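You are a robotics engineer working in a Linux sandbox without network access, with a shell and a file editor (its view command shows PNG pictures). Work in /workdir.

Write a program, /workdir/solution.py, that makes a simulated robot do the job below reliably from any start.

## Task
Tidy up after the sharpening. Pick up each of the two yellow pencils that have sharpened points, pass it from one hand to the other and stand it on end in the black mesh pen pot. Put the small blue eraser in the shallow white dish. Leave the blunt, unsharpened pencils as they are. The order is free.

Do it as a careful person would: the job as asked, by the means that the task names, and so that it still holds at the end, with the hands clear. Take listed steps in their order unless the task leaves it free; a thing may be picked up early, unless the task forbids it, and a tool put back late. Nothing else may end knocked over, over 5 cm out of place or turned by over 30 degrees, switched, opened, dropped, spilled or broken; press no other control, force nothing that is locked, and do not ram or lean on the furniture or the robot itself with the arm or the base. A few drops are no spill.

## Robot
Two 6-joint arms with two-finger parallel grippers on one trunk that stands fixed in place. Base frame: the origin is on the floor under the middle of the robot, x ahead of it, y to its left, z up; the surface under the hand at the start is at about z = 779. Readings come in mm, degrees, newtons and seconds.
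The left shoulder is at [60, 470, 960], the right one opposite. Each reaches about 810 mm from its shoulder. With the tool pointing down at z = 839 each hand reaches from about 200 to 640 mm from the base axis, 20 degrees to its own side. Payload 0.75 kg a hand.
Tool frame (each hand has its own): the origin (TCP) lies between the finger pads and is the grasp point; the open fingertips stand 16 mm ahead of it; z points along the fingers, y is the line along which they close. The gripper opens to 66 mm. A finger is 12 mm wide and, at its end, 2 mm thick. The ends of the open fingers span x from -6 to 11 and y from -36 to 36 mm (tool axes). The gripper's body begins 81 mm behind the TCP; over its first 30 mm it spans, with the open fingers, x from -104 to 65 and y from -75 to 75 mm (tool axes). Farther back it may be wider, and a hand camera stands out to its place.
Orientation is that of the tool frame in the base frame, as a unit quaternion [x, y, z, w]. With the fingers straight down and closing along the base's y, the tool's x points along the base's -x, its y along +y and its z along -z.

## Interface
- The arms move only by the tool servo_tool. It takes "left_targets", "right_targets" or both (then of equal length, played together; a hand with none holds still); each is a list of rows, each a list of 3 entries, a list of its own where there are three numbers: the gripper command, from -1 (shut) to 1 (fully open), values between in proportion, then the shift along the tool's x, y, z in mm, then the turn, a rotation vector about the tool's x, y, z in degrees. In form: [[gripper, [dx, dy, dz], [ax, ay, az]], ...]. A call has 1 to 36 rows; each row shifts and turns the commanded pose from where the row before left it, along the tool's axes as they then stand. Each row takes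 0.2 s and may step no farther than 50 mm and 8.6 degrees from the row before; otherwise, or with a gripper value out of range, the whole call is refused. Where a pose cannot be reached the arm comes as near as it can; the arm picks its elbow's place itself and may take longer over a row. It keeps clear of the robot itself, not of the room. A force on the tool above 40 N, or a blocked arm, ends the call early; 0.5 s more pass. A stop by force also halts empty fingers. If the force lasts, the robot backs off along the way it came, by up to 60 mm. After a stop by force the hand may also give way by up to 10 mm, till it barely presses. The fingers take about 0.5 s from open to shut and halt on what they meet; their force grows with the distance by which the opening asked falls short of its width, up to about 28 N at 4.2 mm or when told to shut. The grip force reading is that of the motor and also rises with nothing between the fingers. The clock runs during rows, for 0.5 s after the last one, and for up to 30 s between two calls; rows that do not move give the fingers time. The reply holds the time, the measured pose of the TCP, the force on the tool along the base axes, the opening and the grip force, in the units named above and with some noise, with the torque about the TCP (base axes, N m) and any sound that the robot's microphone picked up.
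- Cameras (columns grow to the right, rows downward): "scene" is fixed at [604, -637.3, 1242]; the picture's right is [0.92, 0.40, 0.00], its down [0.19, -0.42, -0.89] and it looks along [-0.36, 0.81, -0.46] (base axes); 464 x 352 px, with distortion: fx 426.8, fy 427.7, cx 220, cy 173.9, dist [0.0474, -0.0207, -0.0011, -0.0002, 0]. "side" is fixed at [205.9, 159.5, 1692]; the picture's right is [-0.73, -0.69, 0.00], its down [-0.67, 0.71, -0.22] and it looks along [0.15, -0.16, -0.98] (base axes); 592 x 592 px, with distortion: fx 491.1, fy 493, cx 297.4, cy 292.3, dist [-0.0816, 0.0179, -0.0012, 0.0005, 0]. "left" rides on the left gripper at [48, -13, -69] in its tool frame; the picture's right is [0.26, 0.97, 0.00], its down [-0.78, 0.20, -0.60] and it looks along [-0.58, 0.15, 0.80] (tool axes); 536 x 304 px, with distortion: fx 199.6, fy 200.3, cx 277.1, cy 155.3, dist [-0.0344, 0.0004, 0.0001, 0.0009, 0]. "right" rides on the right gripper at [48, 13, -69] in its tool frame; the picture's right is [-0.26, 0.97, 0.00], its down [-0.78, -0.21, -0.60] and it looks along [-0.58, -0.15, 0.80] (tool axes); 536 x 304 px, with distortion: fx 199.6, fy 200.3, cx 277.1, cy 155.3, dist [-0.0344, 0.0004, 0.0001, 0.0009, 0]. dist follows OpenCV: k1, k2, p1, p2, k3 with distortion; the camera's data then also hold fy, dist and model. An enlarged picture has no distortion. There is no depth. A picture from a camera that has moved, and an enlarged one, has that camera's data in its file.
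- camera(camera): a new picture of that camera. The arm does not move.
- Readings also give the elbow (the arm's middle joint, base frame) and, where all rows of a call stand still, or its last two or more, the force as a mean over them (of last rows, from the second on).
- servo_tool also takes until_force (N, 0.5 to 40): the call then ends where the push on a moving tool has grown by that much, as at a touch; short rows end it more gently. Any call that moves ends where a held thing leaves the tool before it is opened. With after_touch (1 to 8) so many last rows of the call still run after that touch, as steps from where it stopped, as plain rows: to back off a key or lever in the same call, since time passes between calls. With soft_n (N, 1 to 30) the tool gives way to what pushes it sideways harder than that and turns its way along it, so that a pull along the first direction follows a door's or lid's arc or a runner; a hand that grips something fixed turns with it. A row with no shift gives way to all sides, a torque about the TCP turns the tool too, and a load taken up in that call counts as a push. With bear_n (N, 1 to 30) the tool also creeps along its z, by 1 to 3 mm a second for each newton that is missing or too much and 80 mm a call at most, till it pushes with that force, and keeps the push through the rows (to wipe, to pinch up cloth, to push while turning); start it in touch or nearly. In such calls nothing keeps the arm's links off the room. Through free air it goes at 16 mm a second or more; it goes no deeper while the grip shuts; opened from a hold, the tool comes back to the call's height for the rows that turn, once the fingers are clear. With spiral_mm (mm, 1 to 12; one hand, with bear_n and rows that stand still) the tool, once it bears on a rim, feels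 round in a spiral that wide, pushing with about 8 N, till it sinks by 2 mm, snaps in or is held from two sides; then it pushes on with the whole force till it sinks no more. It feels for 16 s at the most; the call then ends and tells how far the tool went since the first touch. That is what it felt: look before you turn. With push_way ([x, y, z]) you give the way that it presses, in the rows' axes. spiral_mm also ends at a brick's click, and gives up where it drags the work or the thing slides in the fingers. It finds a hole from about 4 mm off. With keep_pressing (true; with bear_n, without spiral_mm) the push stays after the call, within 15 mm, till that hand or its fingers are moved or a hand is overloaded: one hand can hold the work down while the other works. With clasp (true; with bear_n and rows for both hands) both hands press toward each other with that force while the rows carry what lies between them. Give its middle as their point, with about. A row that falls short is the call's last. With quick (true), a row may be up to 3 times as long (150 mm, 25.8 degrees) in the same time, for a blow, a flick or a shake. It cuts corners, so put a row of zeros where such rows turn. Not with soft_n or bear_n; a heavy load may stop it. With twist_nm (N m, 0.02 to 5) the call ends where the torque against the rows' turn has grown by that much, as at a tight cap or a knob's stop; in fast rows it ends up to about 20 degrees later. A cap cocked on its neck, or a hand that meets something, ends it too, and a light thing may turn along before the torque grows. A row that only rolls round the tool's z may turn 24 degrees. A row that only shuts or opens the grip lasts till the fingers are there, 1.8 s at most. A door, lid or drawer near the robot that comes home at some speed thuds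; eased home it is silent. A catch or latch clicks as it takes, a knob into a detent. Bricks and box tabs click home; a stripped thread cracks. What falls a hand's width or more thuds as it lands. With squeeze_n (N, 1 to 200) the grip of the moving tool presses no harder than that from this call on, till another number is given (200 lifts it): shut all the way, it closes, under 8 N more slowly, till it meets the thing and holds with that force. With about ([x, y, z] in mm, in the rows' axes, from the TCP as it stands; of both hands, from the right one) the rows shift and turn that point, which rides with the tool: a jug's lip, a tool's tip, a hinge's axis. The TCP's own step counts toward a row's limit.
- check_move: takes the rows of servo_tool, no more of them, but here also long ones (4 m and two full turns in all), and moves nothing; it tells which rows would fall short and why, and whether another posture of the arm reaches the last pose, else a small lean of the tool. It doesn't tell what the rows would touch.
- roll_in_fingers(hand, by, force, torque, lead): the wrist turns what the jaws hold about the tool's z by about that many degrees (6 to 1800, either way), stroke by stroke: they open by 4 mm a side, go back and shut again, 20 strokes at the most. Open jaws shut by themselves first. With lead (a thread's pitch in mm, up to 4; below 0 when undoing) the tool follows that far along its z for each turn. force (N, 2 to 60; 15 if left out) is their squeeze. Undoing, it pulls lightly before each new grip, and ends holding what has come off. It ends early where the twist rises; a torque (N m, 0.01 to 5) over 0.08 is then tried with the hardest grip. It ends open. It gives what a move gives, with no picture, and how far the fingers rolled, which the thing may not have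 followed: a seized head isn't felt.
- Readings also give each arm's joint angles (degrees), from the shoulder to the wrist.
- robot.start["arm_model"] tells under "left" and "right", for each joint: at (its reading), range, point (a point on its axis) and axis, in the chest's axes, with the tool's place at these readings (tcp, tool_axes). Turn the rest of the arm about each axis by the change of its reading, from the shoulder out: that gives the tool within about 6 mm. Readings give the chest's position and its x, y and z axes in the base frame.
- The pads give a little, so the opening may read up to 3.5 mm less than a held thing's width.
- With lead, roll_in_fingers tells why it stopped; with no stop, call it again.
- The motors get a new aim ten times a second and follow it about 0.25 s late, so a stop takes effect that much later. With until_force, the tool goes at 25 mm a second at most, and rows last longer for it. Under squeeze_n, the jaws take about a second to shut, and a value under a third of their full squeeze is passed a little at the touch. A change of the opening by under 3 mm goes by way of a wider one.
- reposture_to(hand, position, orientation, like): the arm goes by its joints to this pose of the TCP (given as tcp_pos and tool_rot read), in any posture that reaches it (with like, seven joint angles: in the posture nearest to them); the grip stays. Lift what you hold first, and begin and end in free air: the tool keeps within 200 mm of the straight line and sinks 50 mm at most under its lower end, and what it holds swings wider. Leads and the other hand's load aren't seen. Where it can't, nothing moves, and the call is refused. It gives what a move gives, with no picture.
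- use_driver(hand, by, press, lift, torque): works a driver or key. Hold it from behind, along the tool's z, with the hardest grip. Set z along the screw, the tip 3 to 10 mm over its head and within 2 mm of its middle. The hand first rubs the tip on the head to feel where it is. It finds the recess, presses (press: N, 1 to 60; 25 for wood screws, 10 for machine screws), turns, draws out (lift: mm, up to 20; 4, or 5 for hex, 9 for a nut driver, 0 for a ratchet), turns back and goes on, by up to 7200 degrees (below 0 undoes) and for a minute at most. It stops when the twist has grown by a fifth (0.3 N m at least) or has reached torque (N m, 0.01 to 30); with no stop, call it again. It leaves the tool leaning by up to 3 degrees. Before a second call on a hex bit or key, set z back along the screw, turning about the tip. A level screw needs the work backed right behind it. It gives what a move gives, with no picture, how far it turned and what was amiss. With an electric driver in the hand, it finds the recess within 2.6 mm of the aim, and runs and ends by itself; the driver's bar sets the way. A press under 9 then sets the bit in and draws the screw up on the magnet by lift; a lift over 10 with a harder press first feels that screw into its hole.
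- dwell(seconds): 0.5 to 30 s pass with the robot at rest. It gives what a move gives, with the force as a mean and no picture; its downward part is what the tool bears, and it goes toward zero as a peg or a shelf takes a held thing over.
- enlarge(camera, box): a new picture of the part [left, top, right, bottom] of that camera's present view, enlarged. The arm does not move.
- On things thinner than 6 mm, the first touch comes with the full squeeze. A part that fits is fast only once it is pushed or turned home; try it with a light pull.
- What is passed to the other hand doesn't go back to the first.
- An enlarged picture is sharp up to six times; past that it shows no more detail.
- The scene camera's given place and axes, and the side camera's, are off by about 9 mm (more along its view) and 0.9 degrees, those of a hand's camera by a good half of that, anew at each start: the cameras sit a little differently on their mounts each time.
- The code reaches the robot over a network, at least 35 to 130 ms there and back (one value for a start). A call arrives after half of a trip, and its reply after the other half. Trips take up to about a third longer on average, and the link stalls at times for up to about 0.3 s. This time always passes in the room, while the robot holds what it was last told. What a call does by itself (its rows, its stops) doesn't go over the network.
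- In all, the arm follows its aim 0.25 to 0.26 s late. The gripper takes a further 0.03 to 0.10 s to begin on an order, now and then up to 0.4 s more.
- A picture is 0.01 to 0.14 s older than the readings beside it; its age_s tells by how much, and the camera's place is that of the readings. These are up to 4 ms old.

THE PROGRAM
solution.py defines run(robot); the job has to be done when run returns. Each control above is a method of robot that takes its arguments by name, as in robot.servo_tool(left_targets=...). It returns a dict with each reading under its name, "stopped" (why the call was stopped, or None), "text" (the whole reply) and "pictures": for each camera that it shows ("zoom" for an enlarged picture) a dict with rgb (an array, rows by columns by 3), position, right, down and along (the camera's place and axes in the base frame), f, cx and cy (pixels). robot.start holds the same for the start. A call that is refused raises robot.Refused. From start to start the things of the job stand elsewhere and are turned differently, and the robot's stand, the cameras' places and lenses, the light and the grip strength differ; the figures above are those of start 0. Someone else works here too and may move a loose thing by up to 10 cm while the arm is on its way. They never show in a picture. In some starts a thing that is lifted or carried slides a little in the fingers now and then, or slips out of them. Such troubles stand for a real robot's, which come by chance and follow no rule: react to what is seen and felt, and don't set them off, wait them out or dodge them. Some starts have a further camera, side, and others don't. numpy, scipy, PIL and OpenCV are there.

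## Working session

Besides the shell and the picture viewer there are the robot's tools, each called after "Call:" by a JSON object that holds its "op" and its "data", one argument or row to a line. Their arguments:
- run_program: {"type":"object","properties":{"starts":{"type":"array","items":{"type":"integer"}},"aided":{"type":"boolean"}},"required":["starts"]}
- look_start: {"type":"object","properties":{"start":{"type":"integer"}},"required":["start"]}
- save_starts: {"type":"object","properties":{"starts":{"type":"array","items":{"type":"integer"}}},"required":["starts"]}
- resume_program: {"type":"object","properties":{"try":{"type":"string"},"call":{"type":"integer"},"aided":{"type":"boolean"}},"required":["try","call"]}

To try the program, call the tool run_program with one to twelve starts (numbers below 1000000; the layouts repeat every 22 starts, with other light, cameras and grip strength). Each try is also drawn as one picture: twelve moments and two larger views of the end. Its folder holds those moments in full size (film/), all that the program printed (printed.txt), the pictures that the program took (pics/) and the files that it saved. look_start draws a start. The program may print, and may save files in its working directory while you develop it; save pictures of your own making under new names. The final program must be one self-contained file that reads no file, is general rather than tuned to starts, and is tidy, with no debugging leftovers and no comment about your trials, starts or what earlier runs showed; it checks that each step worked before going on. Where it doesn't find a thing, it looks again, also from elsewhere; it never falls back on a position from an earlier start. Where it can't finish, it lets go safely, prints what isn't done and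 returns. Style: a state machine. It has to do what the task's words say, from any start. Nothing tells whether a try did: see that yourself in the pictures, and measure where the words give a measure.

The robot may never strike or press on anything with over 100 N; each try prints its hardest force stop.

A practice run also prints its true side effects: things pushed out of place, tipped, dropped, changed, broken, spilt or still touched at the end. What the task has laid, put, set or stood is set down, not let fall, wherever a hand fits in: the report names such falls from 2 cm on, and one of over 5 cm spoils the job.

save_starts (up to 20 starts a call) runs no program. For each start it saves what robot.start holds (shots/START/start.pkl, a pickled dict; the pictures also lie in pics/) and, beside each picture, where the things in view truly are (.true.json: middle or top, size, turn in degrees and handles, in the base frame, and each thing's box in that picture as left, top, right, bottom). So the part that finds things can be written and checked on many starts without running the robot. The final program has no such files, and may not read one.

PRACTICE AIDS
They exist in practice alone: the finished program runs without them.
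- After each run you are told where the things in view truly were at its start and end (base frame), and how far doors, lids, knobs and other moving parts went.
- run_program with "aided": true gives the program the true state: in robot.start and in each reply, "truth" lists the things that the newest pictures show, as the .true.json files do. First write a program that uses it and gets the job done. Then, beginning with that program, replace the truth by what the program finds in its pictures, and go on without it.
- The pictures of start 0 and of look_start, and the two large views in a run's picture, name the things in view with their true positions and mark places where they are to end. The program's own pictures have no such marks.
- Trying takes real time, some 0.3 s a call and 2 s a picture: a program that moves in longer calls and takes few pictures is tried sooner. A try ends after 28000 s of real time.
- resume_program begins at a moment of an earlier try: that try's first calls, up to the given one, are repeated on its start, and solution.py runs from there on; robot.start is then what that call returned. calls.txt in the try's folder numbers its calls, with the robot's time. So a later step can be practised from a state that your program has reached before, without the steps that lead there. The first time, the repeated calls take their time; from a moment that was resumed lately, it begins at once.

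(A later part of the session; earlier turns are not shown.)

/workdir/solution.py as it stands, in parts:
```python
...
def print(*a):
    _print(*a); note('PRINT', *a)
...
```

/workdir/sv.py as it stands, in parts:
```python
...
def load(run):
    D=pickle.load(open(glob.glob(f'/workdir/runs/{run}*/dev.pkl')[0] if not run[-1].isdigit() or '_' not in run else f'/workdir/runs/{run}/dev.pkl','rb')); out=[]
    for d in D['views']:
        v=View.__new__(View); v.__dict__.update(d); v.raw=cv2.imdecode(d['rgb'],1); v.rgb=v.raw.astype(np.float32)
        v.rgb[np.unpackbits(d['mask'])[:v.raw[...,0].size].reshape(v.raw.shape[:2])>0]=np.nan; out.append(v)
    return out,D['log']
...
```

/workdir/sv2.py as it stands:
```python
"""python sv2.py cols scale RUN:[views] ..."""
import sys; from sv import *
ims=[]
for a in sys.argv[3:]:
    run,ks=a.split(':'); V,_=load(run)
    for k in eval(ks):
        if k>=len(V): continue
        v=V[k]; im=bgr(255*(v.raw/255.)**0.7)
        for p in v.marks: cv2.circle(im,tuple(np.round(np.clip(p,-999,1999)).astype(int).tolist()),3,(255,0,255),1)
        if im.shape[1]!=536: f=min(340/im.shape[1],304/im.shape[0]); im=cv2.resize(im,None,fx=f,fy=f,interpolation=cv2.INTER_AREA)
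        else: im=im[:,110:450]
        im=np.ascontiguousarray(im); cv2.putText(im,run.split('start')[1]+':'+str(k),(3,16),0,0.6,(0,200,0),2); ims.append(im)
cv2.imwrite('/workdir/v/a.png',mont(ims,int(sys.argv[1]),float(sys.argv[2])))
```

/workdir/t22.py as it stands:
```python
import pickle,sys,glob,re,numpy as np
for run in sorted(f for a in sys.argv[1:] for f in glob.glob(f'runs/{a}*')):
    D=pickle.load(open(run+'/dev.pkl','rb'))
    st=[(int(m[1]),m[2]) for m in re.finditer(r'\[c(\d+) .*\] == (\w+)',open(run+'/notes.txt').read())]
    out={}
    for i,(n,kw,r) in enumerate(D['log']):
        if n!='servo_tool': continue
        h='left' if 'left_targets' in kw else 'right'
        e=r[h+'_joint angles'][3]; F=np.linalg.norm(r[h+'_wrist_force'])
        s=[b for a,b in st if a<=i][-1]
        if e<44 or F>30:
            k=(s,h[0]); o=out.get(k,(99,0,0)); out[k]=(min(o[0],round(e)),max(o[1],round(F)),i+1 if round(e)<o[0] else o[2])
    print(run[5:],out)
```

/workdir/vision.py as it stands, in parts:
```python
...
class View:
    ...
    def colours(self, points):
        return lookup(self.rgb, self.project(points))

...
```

Call:
{"op": "run_program", "data": {
  "starts": [46,47,48,49,50,51,52,57,59,61,62,64]
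}}

```text
start 46: the program ran to its end; ended at 730 s after 487 calls; force stops 0; side effects: none; picture: runs/016_start46/film.png
truly, at the start (base frame, mm): sharpened pencil middle [510.0, -30.0, 789.0], turned 180.0 degrees; pen pot top [496.0, 141.0, 764.0], turned 162.0 degrees; sharpened pencil middle [509.0, -105.0, 789.0], turned -174.0 degrees; small block eraser middle [526.0, -203.0, 789.0], turned 133.0 degrees; eraser dish middle [341.0, 180.0, 770.0], turned 13.0 degrees; sharpener rotor middle [373.0, 341.0, 874.0], turned to -0.0 degrees (shut 0.0, open 360.0); steel ruler middle [353.0, -121.0, 780.0], turned -90.0 degrees; small block eraser middle [325.0, 161.0, 768.0], turned 25.0 degrees; small block eraser middle [318.0, 190.0, 768.0], turned 7.0 degrees; shavings bin middle [360.0, 353.0, 859.0], turned -96.0 degrees; electric pencil sharpener middle [373.0, 341.0, 840.0], turned -96.0 degrees; small block eraser middle [364.0, 170.0, 768.0], turned 16.0 degrees; small barrel plug middle [364.0, 287.0, 781.0], turned -6.0 degrees; pen pot middle [496.0, 141.0, 809.0], turned 162.0 degrees; sticky note middle [550.0, -152.0, 785.0], turned -84.0 degrees; square work board middle [561.0, -151.0, 782.0], turned -89.0 degrees
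truly, at the end (base frame, mm): sharpened pencil middle [516.0, 137.0, 842.0], turned 149.0 degrees; pen pot top [496.0, 141.0, 764.0], turned 162.0 degrees; sharpened pencil middle [509.0, 125.0, 842.0], turned 145.0 degrees; small block eraser middle [450.0, -107.0, 789.0], turned -63.0 degrees; eraser dish middle [341.0, 180.0, 770.0], turned 13.0 degrees; sharpener rotor middle [373.0, 341.0, 874.0], turned to -0.0 degrees (shut 0.0, open 360.0); shavings bin middle [360.0, 353.0, 859.0], turned -96.0 degrees; electric pencil sharpener middle [373.0, 341.0, 840.0], turned -96.0 degrees; small barrel plug middle [364.0, 287.0, 781.0], turned -6.0 degrees; small block eraser middle [318.0, 190.0, 768.0], turned 7.0 degrees; small block eraser middle [325.0, 161.0, 768.0], turned 25.0 degrees; small block eraser middle [364.0, 170.0, 768.0], turned 16.0 degrees; steel ruler middle [353.0, -121.0, 780.0], turned -90.0 degrees; pen pot middle [496.0, 141.0, 809.0], turned 162.0 degrees; sharpener lead middle [448.0, 422.0, 771.0]; extension cord middle [434.0, 331.0, 710.0]
truly, parts that move: sharpener rotor turns from 0 (shut) to 360 (open) degrees: -0 at the start, -0 to -0 on the way, -0 at the end
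PASS_PENCIL: the right hand cannot reach [ 369. -119.  945.]
PICK_ERASER: the eraser is not where it was
Not done: the blue eraser is not seen in the dish.

start 47: the program ran to its end; ended at 356 s after 224 calls; force stops 0; side effects: none; picture: runs/016_start47/film.png
truly, at the start (base frame, mm): sharpened pencil middle [460.0, -80.0, 789.0], turned 180.0 degrees; pen pot top [486.0, 143.0, 764.0], turned 89.0 degrees; sharpened pencil middle [459.0, -155.0, 789.0], turned -174.0 degrees; small block eraser middle [457.0, -328.0, 789.0], turned -70.0 degrees; eraser dish middle [338.0, 108.0, 770.0], turned -85.0 degrees; small block eraser middle [325.0, 87.0, 768.0], turned -82.0 degrees; small block eraser middle [322.0, 127.0, 768.0], turned -73.0 degrees; small block eraser middle [351.0, 129.0, 768.0], turned -91.0 degrees; pen pot middle [486.0, 143.0, 809.0], turned 89.0 degrees; small barrel plug middle [314.0, 237.0, 781.0], turned -6.0 degrees; electric pencil sharpener middle [323.0, 291.0, 840.0], turned -96.0 degrees; steel ruler middle [303.0, -171.0, 780.0], turned -90.0 degrees; sticky note middle [500.0, -202.0, 785.0], turned -84.0 degrees; extension cord middle [384.0, 281.0, 710.0]; square work board middle [511.0, -201.0, 782.0], turned -89.0 degrees; sharpener lead middle [398.0, 372.0, 771.0]
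truly, at the end (base frame, mm): sharpened pencil middle [503.0, 132.0, 842.0], turned 140.0 degrees; pen pot top [486.0, 143.0, 764.0], turned 89.0 degrees; sharpened pencil middle [497.0, 126.0, 842.0], turned 139.0 degrees; small block eraser middle [356.0, 92.0, 768.0], turned -175.0 degrees; eraser dish middle [339.0, 107.0, 770.0], turned -85.0 degrees; electric pencil sharpener middle [323.0, 291.0, 840.0], turned -96.0 degrees; small barrel plug middle [314.0, 237.0, 781.0], turned -6.0 degrees; steel ruler middle [303.0, -171.0, 780.0], turned -90.0 degrees; small block eraser middle [323.0, 126.0, 768.0], turned -73.0 degrees; small block eraser middle [352.0, 128.0, 768.0], turned -91.0 degrees; small block eraser middle [326.0, 86.0, 768.0], turned -82.0 degrees; sharpener lead middle [398.0, 372.0, 771.0]; pen pot middle [486.0, 143.0, 809.0], turned 89.0 degrees; sticky note middle [503.0, -200.0, 785.0], turned -84.0 degrees; extension cord middle [384.0, 281.0, 710.0]; square work board middle [515.0, -199.0, 782.0], turned -89.0 degrees

start 48: the program ran to its end; ended at 746 s after 462 calls; force stops 0; side effects: none; picture: runs/016_start48/film.png
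truly, at the start (base frame, mm): sharpened pencil middle [510.0, -80.0, 789.0], turned 180.0 degrees; pen pot top [563.0, 63.0, 764.0], turned 100.0 degrees; sharpened pencil middle [509.0, -155.0, 789.0], turned -174.0 degrees; small block eraser middle [557.0, -274.0, 789.0], turned 30.0 degrees; eraser dish middle [442.0, 21.0, 770.0], turned 164.0 degrees; steel ruler middle [353.0, -171.0, 780.0], turned -90.0 degrees; sticky note middle [550.0, -202.0, 785.0], turned -84.0 degrees; square work board middle [561.0, -201.0, 782.0], turned -89.0 degrees; shavings bin middle [360.0, 303.0, 859.0], turned -96.0 degrees; electric pencil sharpener middle [373.0, 291.0, 840.0], turned -96.0 degrees; small barrel plug middle [364.0, 237.0, 781.0], turned -6.0 degrees; small block eraser middle [427.0, 40.0, 768.0], turned 167.0 degrees; small block eraser middle [457.0, 1.0, 768.0], turned 158.0 degrees; small block eraser middle [465.0, 29.0, 768.0], turned 176.0 degrees; pen pot middle [563.0, 63.0, 809.0], turned 100.0 degrees; extension cord middle [434.0, 281.0, 710.0]
truly, at the end (base frame, mm): sharpened pencil middle [582.0, 57.0, 842.0], turned 146.0 degrees; pen pot top [563.0, 63.0, 764.0], turned 100.0 degrees; sharpened pencil middle [577.0, 49.0, 842.0], turned 143.0 degrees; small block eraser middle [453.0, -80.0, 789.0], turned 116.0 degrees; eraser dish middle [442.0, 21.0, 770.0], turned 164.0 degrees; electric pencil sharpener middle [373.0, 291.0, 840.0], turned -96.0 degrees; small barrel plug middle [364.0, 237.0, 781.0], turned -6.0 degrees; steel ruler middle [353.0, -171.0, 780.0], turned -90.0 degrees; sharpener lead middle [448.0, 372.0, 771.0]; extension cord middle [434.0, 281.0, 710.0]; small block eraser middle [427.0, 40.0, 768.0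], turned 167.0 degrees; sticky note middle [552.0, -200.0, 785.0], turned -84.0 degrees; square work board middle [564.0, -199.0, 782.0], turned -90.0 degrees; small block eraser middle [465.0, 29.0, 768.0], turned 176.0 degrees; small block eraser middle [457.0, 1.0, 768.0], turned 158.0 degrees; pen pot middle [563.0, 63.0, 809.0], turned 100.0 degrees
PICK_ERASER: the eraser is not where it was
Not done: the blue eraser is not seen in the dish.

start 49: the program ran to its end; ended at 386 s after 241 calls; force stops 0; side effects: none; picture: runs/016_start49/film.png
truly, at the start (base frame, mm): sharpened pencil middle [460.0, -30.0, 789.0], turned 180.0 degrees; pen pot top [598.0, 128.0, 764.0], turned -74.0 degrees; sharpened pencil middle [459.0, -105.0, 789.0], turned -174.0 degrees; small block eraser middle [538.0, -208.0, 789.0], turned 83.0 degrees; eraser dish middle [267.0, 171.0, 770.0], turned 94.0 degrees; steel ruler middle [303.0, -121.0, 780.0], turned -90.0 degrees; sticky note middle [500.0, -152.0, 785.0], turned -84.0 degrees; small block eraser middle [283.0, 152.0, 768.0], turned 106.0 degrees; small block eraser middle [254.0, 150.0, 768.0], turned 88.0 degrees; small block eraser middle [280.0, 192.0, 768.0], turned 97.0 degrees; square work board middle [511.0, -151.0, 782.0], turned -89.0 degrees; electric pencil sharpener middle [323.0, 341.0, 840.0], turned -96.0 degrees; shavings bin middle [310.0, 353.0, 859.0], turned -96.0 degrees; small barrel plug middle [314.0, 287.0, 781.0], turned -6.0 degrees; pen pot middle [598.0, 128.0, 809.0], turned -74.0 degrees; extension cord middle [384.0, 331.0, 710.0]
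truly, at the end (base frame, mm): sharpened pencil middle [613.0, 113.0, 842.0], turned 155.0 degrees; pen pot top [598.0, 128.0, 764.0], turned -74.0 degrees; sharpened pencil middle [618.0, 124.0, 842.0], turned 151.0 degrees; small block eraser middle [257.0, 189.0, 768.0], turned -89.0 degrees; eraser dish middle [270.0, 169.0, 770.0], turned 94.0 degrees; shavings bin middle [310.0, 353.0, 859.0], turned -96.0 degrees; electric pencil sharpener middle [323.0, 341.0, 840.0], turned -96.0 degrees; small barrel plug middle [314.0, 287.0, 781.0], turned -6.0 degrees; small block eraser middle [284.0, 190.0, 768.0], turned 96.0 degrees; small block eraser middle [286.0, 150.0, 768.0], turned 106.0 degrees; small block eraser middle [257.0, 148.0, 768.0], turned 88.0 degrees; steel ruler middle [303.0, -121.0, 780.0], turned -90.0 degrees; sharpener lead middle [398.0, 422.0, 771.0]; extension cord middle [384.0, 331.0, 710.0]; sticky note middle [501.0, -152.0, 785.0], turned -84.0 degrees; square work board middle [513.0, -151.0, 782.0], turned -89.0 degrees
truly, parts that move: clamp lever turns from -3 (shut) to 75 (open) degrees: -0.5 at the start, -0.5 to -0.5 on the way, -0.5 at the end

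start 50: the program ran to its end; ended at 399 s after 242 calls; force stops 0; side effects: none; picture: runs/016_start50/film.png
truly, at the start (base frame, mm): sharpened pencil middle [460.0, -80.0, 789.0], turned 180.0 degrees; pen pot top [478.0, 22.0, 764.0], turned -23.0 degrees; sharpened pencil middle [459.0, -155.0, 789.0], turned -174.0 degrees; small block eraser middle [461.0, -283.0, 789.0], turned 15.0 degrees; eraser dish middle [320.0, 92.0, 770.0], turned -95.0 degrees; small block eraser middle [336.0, 111.0, 768.0], turned -101.0 degrees; small block eraser middle [307.0, 113.0, 768.0], turned -83.0 degrees; small block eraser middle [304.0, 73.0, 768.0], turned -92.0 degrees; steel ruler middle [303.0, -171.0, 780.0], turned -90.0 degrees; electric pencil sharpener middle [323.0, 291.0, 840.0], turned -96.0 degrees; shavings bin middle [310.0, 303.0, 859.0], turned -96.0 degrees; small barrel plug middle [314.0, 237.0, 781.0], turned -6.0 degrees; pen pot middle [478.0, 22.0, 809.0], turned -23.0 degrees; sticky note middle [500.0, -202.0, 785.0], turned -84.0 degrees; square work board middle [511.0, -201.0, 782.0], turned -89.0 degrees; extension cord middle [384.0, 281.0, 710.0]
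truly, at the end (base frame, mm): sharpened pencil middle [487.0, 4.0, 842.0], turned 126.0 degrees; pen pot top [478.0, 22.0, 764.0], turned -23.0 degrees; sharpened pencil middle [493.0, 9.0, 842.0], turned 126.0 degrees; small block eraser middle [330.0, 62.0, 768.0], turned -95.0 degrees; eraser dish middle [321.0, 90.0, 770.0], turned -95.0 degrees; shavings bin middle [310.0, 303.0, 859.0], turned -96.0 degrees; electric pencil sharpener middle [323.0, 291.0, 840.0], turned -96.0 degrees; small barrel plug middle [314.0, 237.0, 781.0], turned -6.0 degrees; steel ruler middle [303.0, -171.0, 780.0], turned -90.0 degrees; small block eraser middle [308.0, 111.0, 768.0], turned -83.0 degrees; small block eraser middle [337.0, 109.0, 768.0], turned -101.0 degrees; sharpener lead middle [398.0, 372.0, 771.0]; small block eraser middle [305.0, 72.0, 768.0], turned -92.0 degrees; extension cord middle [384.0, 281.0, 710.0]; sticky note middle [501.0, -202.0, 785.0], turned -84.0 degrees; square work board middle [512.0, -201.0, 782.0], turned -89.0 degrees

start 51: the program ran to its end; ended at 357 s after 227 calls; force stops 0; side effects: none; picture: runs/016_start51/film.png
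truly, at the start (base frame, mm): sharpened pencil middle [460.0, -80.0, 789.0], turned 180.0 degrees; pen pot top [519.0, 107.0, 764.0], turned -144.0 degrees; sharpened pencil middle [459.0, -155.0, 789.0], turned -174.0 degrees; small block eraser middle [490.0, -291.0, 789.0], turned -113.0 degrees; eraser dish middle [360.0, 108.0, 770.0], turned -174.0 degrees; sticky note middle [500.0, -202.0, 785.0], turned -84.0 degrees; sharpener rotor middle [323.0, 291.0, 874.0], turned to -0.0 degrees (shut 0.0, open 360.0); square work board middle [511.0, -201.0, 782.0], turned -89.0 degrees; steel ruler middle [303.0, -171.0, 780.0], turned -90.0 degrees; small block eraser middle [339.0, 120.0, 768.0], turned -171.0 degrees; electric pencil sharpener middle [323.0, 291.0, 840.0], turned -96.0 degrees; shavings bin middle [310.0, 303.0, 859.0], turned -96.0 degrees; small block eraser middle [382.0, 96.0, 768.0], turned -180.0 degrees; small block eraser middle [378.0, 125.0, 768.0], turned -162.0 degrees; small barrel plug middle [314.0, 237.0, 781.0], turned -6.0 degrees; pen pot middle [519.0, 107.0, 809.0], turned -144.0 degrees
truly, at the end (base frame, mm): sharpened pencil middle [533.0, 93.0, 841.0], turned 147.0 degrees; pen pot top [519.0, 107.0, 764.0], turned -144.0 degrees; sharpened pencil middle [538.0, 99.0, 842.0], turned 148.0 degrees; small block eraser middle [343.0, 92.0, 768.0], turned -173.0 degrees; eraser dish middle [361.0, 106.0, 770.0], turned -173.0 degrees; sharpener rotor middle [323.0, 291.0, 874.0], turned to -0.0 degrees (shut 0.0, open 360.0); shavings bin middle [310.0, 303.0, 859.0], turned -96.0 degrees; electric pencil sharpener middle [323.0, 291.0, 840.0], turned -96.0 degrees; small barrel plug middle [314.0, 237.0, 781.0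], turned -6.0 degrees; steel ruler middle [303.0, -171.0, 780.0], turned -90.0 degrees; small block eraser middle [340.0, 118.0, 768.0], turned -171.0 degrees; small block eraser middle [380.0, 123.0, 768.0], turned -161.0 degrees; sharpener lead middle [398.0, 372.0, 771.0]; small block eraser middle [383.0, 94.0, 768.0], turned -179.0 degrees; extension cord middle [384.0, 281.0, 710.0]; sticky note middle [501.0, -202.0, 785.0], turned -84.0 degrees
truly, parts that move: sharpener rotor turns from 0 (shut) to 360 (open) degrees: -0 at the start, -0 to -0 on the way, -0 at the end

start 52: the program ran to its end; ended at 391 s after 251 calls; force stops 0; side effects: none; picture: runs/016_start52/film.png
truly, at the start (base frame, mm): sharpened pencil middle [460.0, -30.0, 789.0], turned 180.0 degrees; pen pot top [464.0, 76.0, 764.0], turned 41.0 degrees; sharpened pencil middle [459.0, -105.0, 789.0], turned -174.0 degrees; small block eraser middle [449.0, -205.0, 789.0], turned 115.0 degrees; eraser dish middle [273.0, 108.0, 770.0], turned 2.0 degrees; steel ruler middle [303.0, -121.0, 780.0], turned -90.0 degrees; sticky note middle [500.0, -152.0, 785.0], turned -84.0 degrees; square work board middle [511.0, -151.0, 782.0], turned -89.0 degrees; small block eraser middle [294.0, 94.0, 768.0], turned 5.0 degrees; small block eraser middle [254.0, 93.0, 768.0], turned 14.0 degrees; small block eraser middle [252.0, 122.0, 768.0], turned -4.0 degrees; pen pot middle [464.0, 76.0, 809.0], turned 41.0 degrees; electric pencil sharpener middle [323.0, 341.0, 840.0], turned -96.0 degrees; shavings bin middle [310.0, 353.0, 859.0], turned -96.0 degrees; small barrel plug middle [314.0, 287.0, 781.0], turned -6.0 degrees; thick cable connector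 middle [484.0, -524.0, 788.0], turned 27.0 degrees
truly, at the end (base frame, mm): sharpened pencil middle [479.0, 63.0, 842.0], turned 147.0 degrees; pen pot top [464.0, 76.0, 764.0], turned 42.0 degrees; sharpened pencil middle [484.0, 71.0, 842.0], turned 146.0 degrees; small block eraser middle [292.0, 121.0, 768.0], turned 2.0 degrees; eraser dish middle [274.0, 108.0, 770.0], turned 2.0 degrees; shavings bin middle [310.0, 353.0, 859.0], turned -96.0 degrees; electric pencil sharpener middle [323.0, 341.0, 840.0], turned -96.0 degrees; small barrel plug middle [314.0, 287.0, 781.0], turned -6.0 degrees; steel ruler middle [303.0, -121.0, 780.0], turned -90.0 degrees; small block eraser middle [253.0, 121.0, 768.0], turned -4.0 degrees; small block eraser middle [294.0, 93.0, 768.0], turned 6.0 degrees; small block eraser middle [254.0, 92.0, 768.0], turned 14.0 degrees; pen pot middle [464.0, 76.0, 809.0], turned 42.0 degrees; sharpener lead middle [398.0, 422.0, 771.0]; sticky note middle [501.0, -153.0, 785.0], turned -84.0 degrees; extension cord middle [384.0, 331.0, 710.0]

start 57: the program ran to its end; ended at 744 s after 509 calls; force stops 0; side effects: none; picture: runs/016_start57/film.png
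truly, at the start (base frame, mm): sharpened pencil middle [510.0, -30.0, 789.0], turned -180.0 degrees; pen pot top [602.0, 173.0, 764.0], turned 25.0 degrees; sharpened pencil middle [509.0, -105.0, 789.0], turned -174.0 degrees; small block eraser middle [568.0, -191.0, 789.0], turned 180.0 degrees; eraser dish middle [363.0, 142.0, 770.0], turned 45.0 degrees; steel ruler middle [353.0, -121.0, 780.0], turned -90.0 degrees; small block eraser middle [339.0, 138.0, 768.0], turned 39.0 degrees; small block eraser middle [359.0, 118.0, 768.0], turned 57.0 degrees; small block eraser middle [387.0, 146.0, 768.0], turned 48.0 degrees; sharpener rotor middle [373.0, 341.0, 874.0], turned to -0.0 degrees (shut 0.0, open 360.0); sticky note middle [550.0, -152.0, 785.0], turned -84.0 degrees; square work board middle [562.0, -151.0, 782.0], turned -89.0 degrees; electric pencil sharpener middle [373.0, 341.0, 840.0], turned -96.0 degrees; shavings bin middle [360.0, 353.0, 859.0], turned -96.0 degrees; small barrel plug middle [364.0, 287.0, 781.0], turned -6.0 degrees; pen pot middle [602.0, 173.0, 809.0], turned 25.0 degrees
truly, at the end (base frame, mm): sharpened pencil middle [619.0, 165.0, 841.0], turned 149.0 degrees; pen pot top [602.0, 173.0, 764.0], turned 25.0 degrees; sharpened pencil middle [616.0, 158.0, 842.0], turned 149.0 degrees; small block eraser middle [451.0, -107.0, 789.0], turned 140.0 degrees; eraser dish middle [363.0, 142.0, 770.0], turned 45.0 degrees; sharpener rotor middle [373.0, 341.0, 874.0], turned to -0.0 degrees (shut 0.0, open 360.0); shavings bin middle [360.0, 353.0, 859.0], turned -96.0 degrees; electric pencil sharpener middle [373.0, 341.0, 840.0], turned -96.0 degrees; steel ruler middle [353.0, -121.0, 780.0], turned -90.0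 degrees; small barrel plug middle [364.0, 287.0, 781.0], turned -6.0 degrees; small block eraser middle [339.0, 138.0, 768.0], turned 39.0 degrees; small block eraser middle [359.0, 118.0, 768.0], turned 57.0 degrees; small block eraser middle [387.0, 146.0, 768.0], turned 48.0 degrees; sharpener lead middle [448.0, 422.0, 771.0]; sticky note middle [557.0, -144.0, 785.0], turned -86.0 degrees; extension cord middle [434.0, 331.0, 710.0]
truly, parts that move: sharpener rotor turns from 0 (shut) to 360 (open) degrees: -0 at the start, -0 to -0 on the way, -0 at the end
Not done: the blue eraser is not seen in the dish.

start 59: the program ran to its end; ended at 844 s after 567 calls; force stops 0; side effects: none; picture: runs/016_start59/film.png
truly, at the start (base frame, mm): sharpened pencil middle [510.0, -30.0, 789.0], turned 180.0 degrees; pen pot top [512.0, 98.0, 764.0], turned -107.0 degrees; sharpened pencil middle [509.0, -105.0, 789.0], turned -174.0 degrees; small block eraser middle [563.0, -258.0, 789.0], turned -64.0 degrees; eraser dish middle [377.0, 159.0, 770.0], turned -10.0 degrees; small block eraser middle [355.0, 148.0, 768.0], turned 2.0 degrees; small block eraser middle [360.0, 177.0, 768.0], turned -16.0 degrees; small block eraser middle [394.0, 141.0, 768.0], turned -7.0 degrees; electric pencil sharpener middle [373.0, 341.0, 840.0], turned -96.0 degrees; shavings bin middle [360.0, 353.0, 859.0], turned -96.0 degrees; steel ruler middle [353.0, -121.0, 780.0], turned -90.0 degrees; small barrel plug middle [364.0, 287.0, 781.0], turned -6.0 degrees; pen pot middle [512.0, 98.0, 809.0], turned -107.0 degrees; sticky note middle [550.0, -152.0, 785.0], turned -84.0 degrees; square work board middle [561.0, -151.0, 782.0],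 turned -89.0 degrees; extension cord middle [434.0, 331.0, 710.0]
truly, at the end (base frame, mm): sharpened pencil middle [524.0, 82.0, 842.0], turned 139.0 degrees; pen pot top [512.0, 98.0, 764.0], turned -107.0 degrees; sharpened pencil middle [531.0, 92.0, 842.0], turned 143.0 degrees; small block eraser middle [461.0, -104.0, 789.0], turned -59.0 degrees; eraser dish middle [377.0, 159.0, 770.0], turned -10.0 degrees; electric pencil sharpener middle [373.0, 341.0, 840.0], turned -96.0 degrees; small barrel plug middle [364.0, 287.0, 781.0], turned -6.0 degrees; steel ruler middle [353.0, -121.0, 780.0], turned -90.0 degrees; small block eraser middle [360.0, 177.0, 768.0], turned -16.0 degrees; small block eraser middle [355.0, 148.0, 768.0], turned 2.0 degrees; small block eraser middle [394.0, 141.0, 768.0], turned -7.0 degrees; sharpener lead middle [448.0, 422.0, 771.0]; pen pot middle [512.0, 98.0, 809.0], turned -107.0 degrees; extension cord middle [434.0, 331.0, 710.0]; sticky note middle [552.0, -151.0, 785.0], turned -84.0 degrees; square work board middle [563.0, -150.0, 782.0], turned -89.0 degrees
Not done: the blue eraser is not seen in the dish.

start 61: the program ran to its end; ended at 396 s after 260 calls; force stops 0; side effects: none; picture: runs/016_start61/film.png
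truly, at the start (base frame, mm): sharpened pencil middle [510.0, -30.0, 789.0], turned 180.0 degrees; pen pot top [587.0, 180.0, 764.0], turned -177.0 degrees; sharpened pencil middle [509.0, -105.0, 789.0], turned -174.0 degrees; small block eraser middle [541.0, -196.0, 789.0], turned -20.0 degrees; eraser dish middle [449.0, 161.0, 770.0], turned -19.0 degrees; sharpener rotor middle [373.0, 341.0, 874.0], turned to -0.0 degrees (shut 0.0, open 360.0); electric pencil sharpener middle [373.0, 341.0, 840.0], turned -96.0 degrees; small block eraser middle [425.0, 154.0, 768.0], turned -7.0 degrees; shavings bin middle [360.0, 353.0, 859.0], turned -96.0 degrees; steel ruler middle [353.0, -121.0, 780.0], turned -90.0 degrees; small block eraser middle [435.0, 181.0, 768.0], turned -25.0 degrees; small barrel plug middle [364.0, 287.0, 781.0], turned -6.0 degrees; small block eraser middle [463.0, 141.0, 768.0], turned -16.0 degrees; pen pot middle [587.0, 180.0, 809.0], turned -177.0 degrees; sticky note middle [550.0, -152.0, 785.0], turned -84.0 degrees; square work board middle [561.0, -151.0, 782.0], turned -89.0 degrees
truly, at the end (base frame, mm): sharpened pencil middle [604.0, 170.0, 841.0], turned 152.0 degrees; pen pot top [587.0, 180.0, 764.0], turned -177.0 degrees; sharpened pencil middle [599.0, 162.0, 842.0], turned 149.0 degrees; small block eraser middle [541.0, -196.0, 789.0], turned -20.0 degrees; eraser dish middle [449.0, 161.0, 770.0], turned -19.0 degrees; sharpener rotor middle [373.0, 341.0, 874.0], turned to -0.0 degrees (shut 0.0, open 360.0); shavings bin middle [360.0, 353.0, 859.0], turned -96.0 degrees; electric pencil sharpener middle [373.0, 341.0, 840.0], turned -96.0 degrees; small barrel plug middle [364.0, 287.0, 781.0],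 turned -6.0 degrees; steel ruler middle [353.0, -121.0, 780.0], turned -90.0 degrees; small block eraser middle [435.0, 181.0, 768.0], turned -25.0 degrees; small block eraser middle [425.0, 154.0, 768.0], turned -7.0 degrees; small block eraser middle [463.0, 141.0, 768.0], turned -16.0 degrees; sharpener lead middle [448.0, 422.0, 771.0]; extension cord middle [434.0, 331.0, 710.0]; sticky note middle [550.0, -152.0, 785.0], turned -84.0 degrees
truly, parts that move: sharpener rotor turns from 0 (shut) to 360 (open) degrees: -0 at the start, -0 to -0 on the way, -0 at the end
PICK_ERASER: no blue eraser was found
PICK_ERASER: no blue eraser was found
PICK_ERASER: no blue eraser was found
Not done: the blue eraser is not seen in the dish.

start 62: the program ran to its end; ended at 368 s after 227 calls; force stops 0; side effects: none; picture: runs/016_start62/film.png
truly, at the start (base frame, mm): sharpened pencil middle [460.0, -30.0, 789.0], turned 180.0 degrees; pen pot top [511.0, 65.0, 764.0], turned -83.0 degrees; sharpened pencil middle [459.0, -105.0, 789.0], turned -174.0 degrees; small block eraser middle [424.0, -160.0, 789.0], turned -165.0 degrees; eraser dish middle [365.0, 122.0, 770.0], turned 0.0 degrees; small block eraser middle [345.0, 137.0, 768.0], turned -6.0 degrees; small block eraser middle [345.0, 108.0, 768.0], turned 12.0 degrees; steel ruler middle [303.0, -121.0, 780.0], turned -90.0 degrees; small block eraser middle [385.0, 107.0, 768.0], turned 3.0 degrees; electric pencil sharpener middle [323.0, 341.0, 840.0], turned -96.0 degrees; sticky note middle [500.0, -152.0, 785.0], turned -84.0 degrees; small barrel plug middle [314.0, 287.0, 781.0], turned -6.0 degrees; square work board middle [511.0, -151.0, 782.0], turned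 -89.0 degrees; pen pot middle [511.0, 65.0, 809.0], turned -83.0 degrees; extension cord middle [384.0, 331.0, 710.0]; sharpener lead middle [398.0, 422.0, 771.0]
truly, at the end (base frame, mm): sharpened pencil middle [531.0, 59.0, 842.0], turned 152.0 degrees; pen pot top [511.0, 65.0, 764.0], turned -83.0 degrees; sharpened pencil middle [524.0, 50.0, 842.0], turned 147.0 degrees; small block eraser middle [388.0, 135.0, 768.0], turned 179.0 degrees; eraser dish middle [366.0, 122.0, 770.0], turned 0.0 degrees; electric pencil sharpener middle [323.0, 341.0, 840.0], turned -96.0 degrees; small barrel plug middle [314.0, 287.0, 781.0], turned -6.0 degrees; steel ruler middle [303.0, -121.0, 780.0], turned -90.0 degrees; small block eraser middle [346.0, 136.0, 768.0], turned -6.0 degrees; small block eraser middle [346.0, 107.0, 768.0], turned 12.0 degrees; small block eraser middle [386.0, 107.0, 768.0], turned 3.0 degrees; sharpener lead middle [398.0, 422.0, 771.0]; extension cord middle [384.0, 331.0, 710.0]; sticky note middle [500.0, -152.0, 785.0], turned -84.0 degrees; square work board middle [512.0, -151.0, 782.0], turned -89.0 degrees; pen pot middle [511.0, 65.0, 809.0], turned -83.0 degrees

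start 64: the program ran to its end; ended at 358 s after 224 calls; force stops 0; side effects: none; picture: runs/016_start64/film.png
truly, at the start (base frame, mm): sharpened pencil middle [460.0, -30.0, 789.0], turned 180.0 degrees; pen pot top [465.0, 166.0, 764.0], turned -49.0 degrees; sharpened pencil middle [459.0, -105.0, 789.0], turned -174.0 degrees; small block eraser middle [401.0, -162.0, 789.0], turned -170.0 degrees; eraser dish middle [291.0, 161.0, 770.0], turned 99.0 degrees; steel ruler middle [303.0, -121.0, 780.0], turned -90.0 degrees; small block eraser middle [280.0, 139.0, 768.0], turned 93.0 degrees; small block eraser middle [309.0, 144.0, 768.0], turned 112.0 degrees; sharpener rotor middle [323.0, 341.0, 874.0], turned to -0.0 degrees (shut 0.0, open 360.0); sticky note middle [500.0, -152.0, 785.0], turned -84.0 degrees; small block eraser middle [302.0, 183.0, 768.0], turned 102.0 degrees; square work board middle [512.0, -151.0, 782.0], turned -89.0 degrees; electric pencil sharpener middle [323.0, 341.0, 840.0], turned -96.0 degrees; pen pot middle [465.0, 166.0, 809.0], turned -49.0 degrees; shavings bin middle [310.0, 353.0, 859.0], turned -96.0 degrees; small barrel plug middle [314.0, 287.0, 781.0], turned -6.0 degrees
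truly, at the end (base frame, mm): sharpened pencil middle [485.0, 162.0, 841.0], turned 157.0 degrees; pen pot top [465.0, 166.0, 764.0], turned -49.0 degrees; sharpened pencil middle [481.0, 155.0, 841.0], turned 157.0 degrees; small block eraser middle [274.0, 177.0, 768.0], turned 97.0 degrees; eraser dish middle [292.0, 158.0, 770.0], turned 100.0 degrees; sharpener rotor middle [323.0, 341.0, 874.0], turned to -0.0 degrees (shut 0.0, open 360.0); shavings bin middle [310.0, 353.0, 859.0], turned -96.0 degrees; electric pencil sharpener middle [323.0, 341.0, 840.0], turned -96.0 degrees; small barrel plug middle [314.0, 287.0, 781.0], turned -6.0 degrees; small block eraser middle [303.0, 181.0, 768.0], turned 103.0 degrees; small block eraser middle [281.0, 136.0, 768.0], turned 94.0 degrees; small block eraser middle [310.0, 141.0, 768.0], turned 112.0 degrees; steel ruler middle [303.0, -121.0, 780.0], turned -90.0 degrees; pen pot middle [465.0, 166.0, 809.0], turned -49.0 degrees; sharpener lead middle [398.0, 422.0, 771.0]; extension cord middle [384.0, 331.0, 710.0]
truly, parts that move: sharpener rotor turns from 0 (shut) to 360 (open) degrees: -0 at the start, -0 to -0 on the way, -0 at the end
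```

```bash
cd /workdir; for s in 57 48; do grep -A14 -m1 "== PICK_ERASER" runs/016_start$s/notes.txt | cut -c1-220; echo; done;  grep -A22 -m1 "== PICK_ERASER" runs/016_start61/notes.txt | cut -c1-220; grep -B7 -A3 "cannot reach" runs/016_start46/notes.txt | cut -c1-220; python t22.py 016
```

```text
[c167 v50 250s] == PICK_ERASER
[c169 v52 250s] leads [(1.12, [263.0, 279.0]), (0.96, [566.0, -178.0]), (0.92, [581.0, -159.0])]
[c172 v53 258s] inspect blue eraser left [263.33 278.5  789.5 ] None None
[c174 v54 262s] inspect blue eraser right [ 566.25 -178.25  789.5 ] Sighting(score=0.9569961577653885, pos=([ 577.34, -184.29,  789.5 ]), yaw=0.0) True
[c174 v54 262s] grip pose (2.96339776698379, ([ 577.34, -184.29,  789.5 ]), 0.0, 10)
[c186 v56 277s] touch [-3.4 -3.9 -1.4 -3.5 -1.1  0. ] 11.8
[c188 v57 278s] straddle [ 572.73 -186.16  791.68] [ 1.89 -0.38  0.26]
[c189 v57 279s] grasp right 15.9 [ 2.91 -0.01 11.7 ] [-0.99  0.    0.17]
[c190 v57 281s] == LAY_DOWN
[c191 v57 283s] grip pose (15.298514042160384, ([ 450.25, -103.82,  791.27]), -40, 3)
[c203 v57 301s] touch [-3.6 -1.6 -1.1 -5.2 -1.8 -0.4 -0.4] 13.0
[c208 v57 312s] == CHOOSE
[c208 v57 312s] == PICK_ERASER
[c210 v58 315s] inspect blue eraser right [ 450.25 -103.82  791.27] Sighting(score=0.9624959528446198, pos=([454.27, -95.64, 791.27]), yaw=139.0856170654297) True
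[c210 v58 315s] grip pose (2.814087125658288, ([454.27, -95.64, 791.27]), 319.0856170654297, 3)

[c139 v41 216s] == PICK_ERASER
[c141 v43 216s] leads [(0.91, [559.0, -270.0]), (0.78, [559.0, -274.0])]
[c143 v44 222s] inspect blue eraser right [ 558.97 -270.37  789.5 ] Sighting(score=0.702025443315506, pos=([ 566.17, -279.23,  789.5 ]), yaw=33.69011306762695) True
[c143 v44 222s] grip pose (0.43495513497164023, ([ 566.17, -279.23,  789.5 ]), 33.69011306762695, 3)
[c158 v46 240s] touch [-3.4 -2.2 -2.7 -3.  -3.2 -0.1 -0.2] 14.0
[c160 v47 241s] straddle [ 559.81 -272.2   790.56] [ 1.    0.86 -1.72]
[c161 v47 243s] grasp right 16.3 [ 2.11  0.43 12.45] [-1.   -0.03  0.05]
[c162 v47 245s] == LAY_DOWN
[c162 v47 245s] grip pose ((12.989704321323932), ([452.96, -75.85, 791.13]), -60, 3)
[c174 v47 265s] touch [-2.  -4.3 -2.4 -2.9 -1.6 -0.2 -0.3] 10.8
[c179 v47 277s] == CHOOSE
[c179 v47 277s] == PICK_ERASER
[c181 v48 281s] inspect blue eraser right [452.96 -75.85 791.13] Sighting(score=0.6853907555341721, pos=([464.37, -77.59, 791.13]), yaw=120.2564525604248) True
[c181 v48 281s] grip pose (2.5374599189619556, ([464.37, -77.59, 791.13]), 120.2564525604248, 3)
[c186 v50 288s] PRINT PICK_ERASER: the eraser is not where it was

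[c145 v42 222s] == PICK_ERASER
[c147 v44 222s] leads [(0.79, [539.0, -195.0]), (0.59, [539.0, -174.0])]
[c149 v45 227s] inspect blue eraser right [ 539.03 -195.35  789.5 ] Sighting(score=0.3157273307442665, pos=([ 540.9 , -199.65,  789.5 ]), yaw=161.56448364257812) False
[c151 v46 230s] inspect blue eraser right [ 540.9  -199.65  789.5 ] Sighting(score=0.33949803560972214, pos=([ 541.16, -199.2 ,  789.5 ]), yaw=159.44386291503906) False
[c153 v47 233s] inspect blue eraser right [ 541.16 -199.2   789.5 ] Sighting(score=0.316002257168293, pos=([ 541.23, -199.95,  789.5 ]), yaw=160.0168914794922) False
[c156 v49 237s] leads [(0.79, [539.0, -195.0]), (0.58, [538.0, -174.0])]
[c177 v59 268s] PRINT PICK_ERASER: no blue eraser was found
[c177 v59 268s] == RECOVER
[c180 v59 274s] == CHOOSE
[c180 v59 274s] == PICK_ERASER
[c182 v61 274s] leads [(0.79, [539.0, -195.0]), (0.57, [538.0, -174.0]), (0.31, [251.0, 227.0])]
[c184 v62 279s] inspect blue eraser right [ 539.03 -195.35  789.5 ] Sighting(score=0.31557824462652206, pos=([ 541.11, -199.54,  789.5 ]), yaw=159.4440155029297) False
[c186 v63 281s] inspect blue eraser right [ 541.11 -199.54  789.5 ] Sighting(score=0.29978344216942787, pos=([ 540.76, -199.38,  789.5 ]), yaw=159.44387817382812) False
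[c188 v64 285s] inspect blue eraser right [ 540.76 -199.38  789.5 ] Sighting(score=0.3146502375602722, pos=([ 541.35, -199.84,  789.5 ]), yaw=159.44395446777344) False
[c190 v65 287s] inspect blue eraser left [250.5  226.75 789.5 ] Sighting(score=0.8937714248895645, pos=([389.62, 336.24, 789.5 ]), yaw=15.255064964294434) True
[c192 v66 290s] inspect blue eraser left [389.62 336.24 789.5 ] None None
[c196 v68 297s] leads [(0.79, [539.0, -195.0]), (0.59, [539.0, -174.0])]
[c217 v78 328s] PRINT PICK_ERASER: no blue eraser was found
[c217 v78 328s] == RECOVER
[c220 v78 334s] == CHOOSE
[c220 v78 334s] == PICK_ERASER
[c222 v80 334s] leads [(0.8, [539.0, -195.0]), (0.57, [539.0, -174.0]), (0.29, [248.0, 226.0])]
[c224 v81 339s] inspect blue eraser right [ 539.03 -195.35  789.5 ] Sighting(score=0.30555518344044685, pos=([ 541.01, -199.58,  789.5 ]), yaw=159.4439697265625) False
[c30 v11 38s] refind [-12.94   2.13] 2.84
[c30 v11 38s] straddle [484.65 -27.16 794.62] [ 1.72  2.13 -0.01]
[c31 v11 39s] grasp right 6.9 [-39.02   2.23  28.78] [-0.92  0.    0.39]
[c32 v11 41s] == PASS_PENCIL
[c39 v15 55s] taking [-1.25  2.51 28.08] [-0.96 -0.01 -0.28] [ 20.34 -33.08 101.44]
[c43 v17 58s] taking [-3.23  1.69 -3.12] [-0.96 -0.05 -0.28] [ 20.8  -30.53 102.57]
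[c45 v17 60s] grasp left 6.2 [57.45  4.53 21.26] [-0.96 -0.05 -0.27]
[c46 v17 62s] PRINT PASS_PENCIL: the right hand cannot reach [ 369. -119.  945.]
[c46 v17 62s] == RECOVER
[c50 v17 73s] == CHOOSE
[c50 v17 73s] == STAND_PENCIL
016_start46 {}
016_start47 {}
016_start48 {('LAY_DOWN', 'r'): (51, 32, 252)}
016_start49 {}
016_start50 {}
016_start51 {}
016_start52 {('PICK_PENCIL', 'r'): (49, 31, 14), ('PICK_ERASER', 'l'): (50, 33, 209)}
016_start57 {('PICK_PENCIL', 'r'): (55, 32, 21), ('PICK_ERASER', 'r'): (52, 31, 175)}
016_start59 {}
016_start61 {}
016_start62 {('LAY_DOWN', 'r'): (51, 31, 169)}
016_start64 {}
```

```bash
cd /workdir; python sv2.py 3 1.2 "016_start61:[45,46,65,66]" "016_start48:[48,50]"; python - <<'E'
from sv import load
import numpy as np
from vision import *
V,_=load('016_start61'); v=V[45]
print(v.colours(np.array([[540.9,-199.6,793],[540.9,-170,785],[500,-230,785]])), np.nanpercentile(v.rgb.reshape(-1,3),90,0))
E
python td.py 016_start46 "[(32,50)]"
```

```text
[[136.63574 144.63574 158.29883]
 [254.26367 205.20117 116.52734]
 [249.23438 194.23438 149.76562]] [255. 209. 163.]
32 r 8 p [479.1 -28.5 879.8] p-cmd [ -2.3  -3.6 -26.7] F [-1.6 -2.6 -9.1] q [48.05 51.86 66.87] lag [-2.36 -0.3  -0.11] 6.9
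33 r 33 p [418.6 -65.  979.9] p-cmd [  2.3   2.8 -12.8] F [  9.2  10.3 -11.6] q [ 35.41 117.92 -86.31] lag [-1.41  0.57 -0.82] 6.8
34 l 16 p [ 373.4   16.6 1086.8] p-cmd [-1.8  2.9  0.4] F [-8.3 11.2 -0.4] q [  4.15 107.67  -5.37] lag [ 0.66 -0.46 -0.64] 66.1
37 l 9 p [ 418.1  -71.7 1090.8] p-cmd [-0.3  1.8  2.3] F [-10.3  15.8  -3.9] q [21.65 81.41  3.86] lag [ 0.43 -0.23 -0.17] 66.1
40 l 6 p [ 433.9  -93.4 1080.6] p-cmd [-2.7  0.1  1.4] F [-12.1  17.1  -3.7] q [27.46 73.93  5.72] lag [ 0.36 -0.13 -0.55] 66.1
41 l 3 p [ 435.3  -93.  1080.9] p-cmd [  0.2  -4.5 -18.6] F [  8.3 -13.2   0.3] q [27.52 73.94  5.39] lag [-1.65  0.43 -0.83] 66.1
44 r 2 p [418.  -66.  981.7] p-cmd [  1.7   1.8 -11. ] F [ 5.1  6.  -8.2] q [ 35.09 118.19 -86.41] lag [-1.1   0.3  -0.72] 6.8
45 l 2 p [ 435.8  -92.2 1081.5] p-cmd [  0.7  -3.7 -18. ] F [  8.7 -14.9   0.6] q [27.41 74.1   5.21] lag [-1.54  0.28 -0.65] 6.2
46 r 2 p [417.6 -66.4 982.8] p-cmd [ 1.3  1.4 -9.9] F [ 2.6  4.4 -6.5] q [ 35.03 118.24 -86.67] lag [-1.04  0.24 -0.46] 65.4
47 l 2 p [ 435.8  -91.9 1081.9] p-cmd [  0.7  -3.4 -17.6] F [ 11.6 -15.4   1.7] q [27.33 74.19  5.12] lag [-1.47  0.19 -0.56] 6.2
48 r 2 p [417.7 -66.4 983.3] p-cmd [ 1.4  1.4 -9.4] F [ 1.3  3.  -5.7] q [ 35.05 118.18 -86.77] lag [-1.06  0.31 -0.36] 65.4
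49 r 7 p [ 385.8 -102.8  961.7] p-cmd [2.8 2.2 7.1] F [4.3 4.1 5.6] q [ 35.66 127.93 -97.33] lag [ 0.63  0.75 -0.55] 65.4
50 r 34 p [ 268.8 -241.1 1048.2] p-cmd [-1. -1. -7.] F [ 2.3  0.9 -9.4] q [-25.12 120.41  59.68] lag [-0.33 -0.85  0.36] 65.4
```

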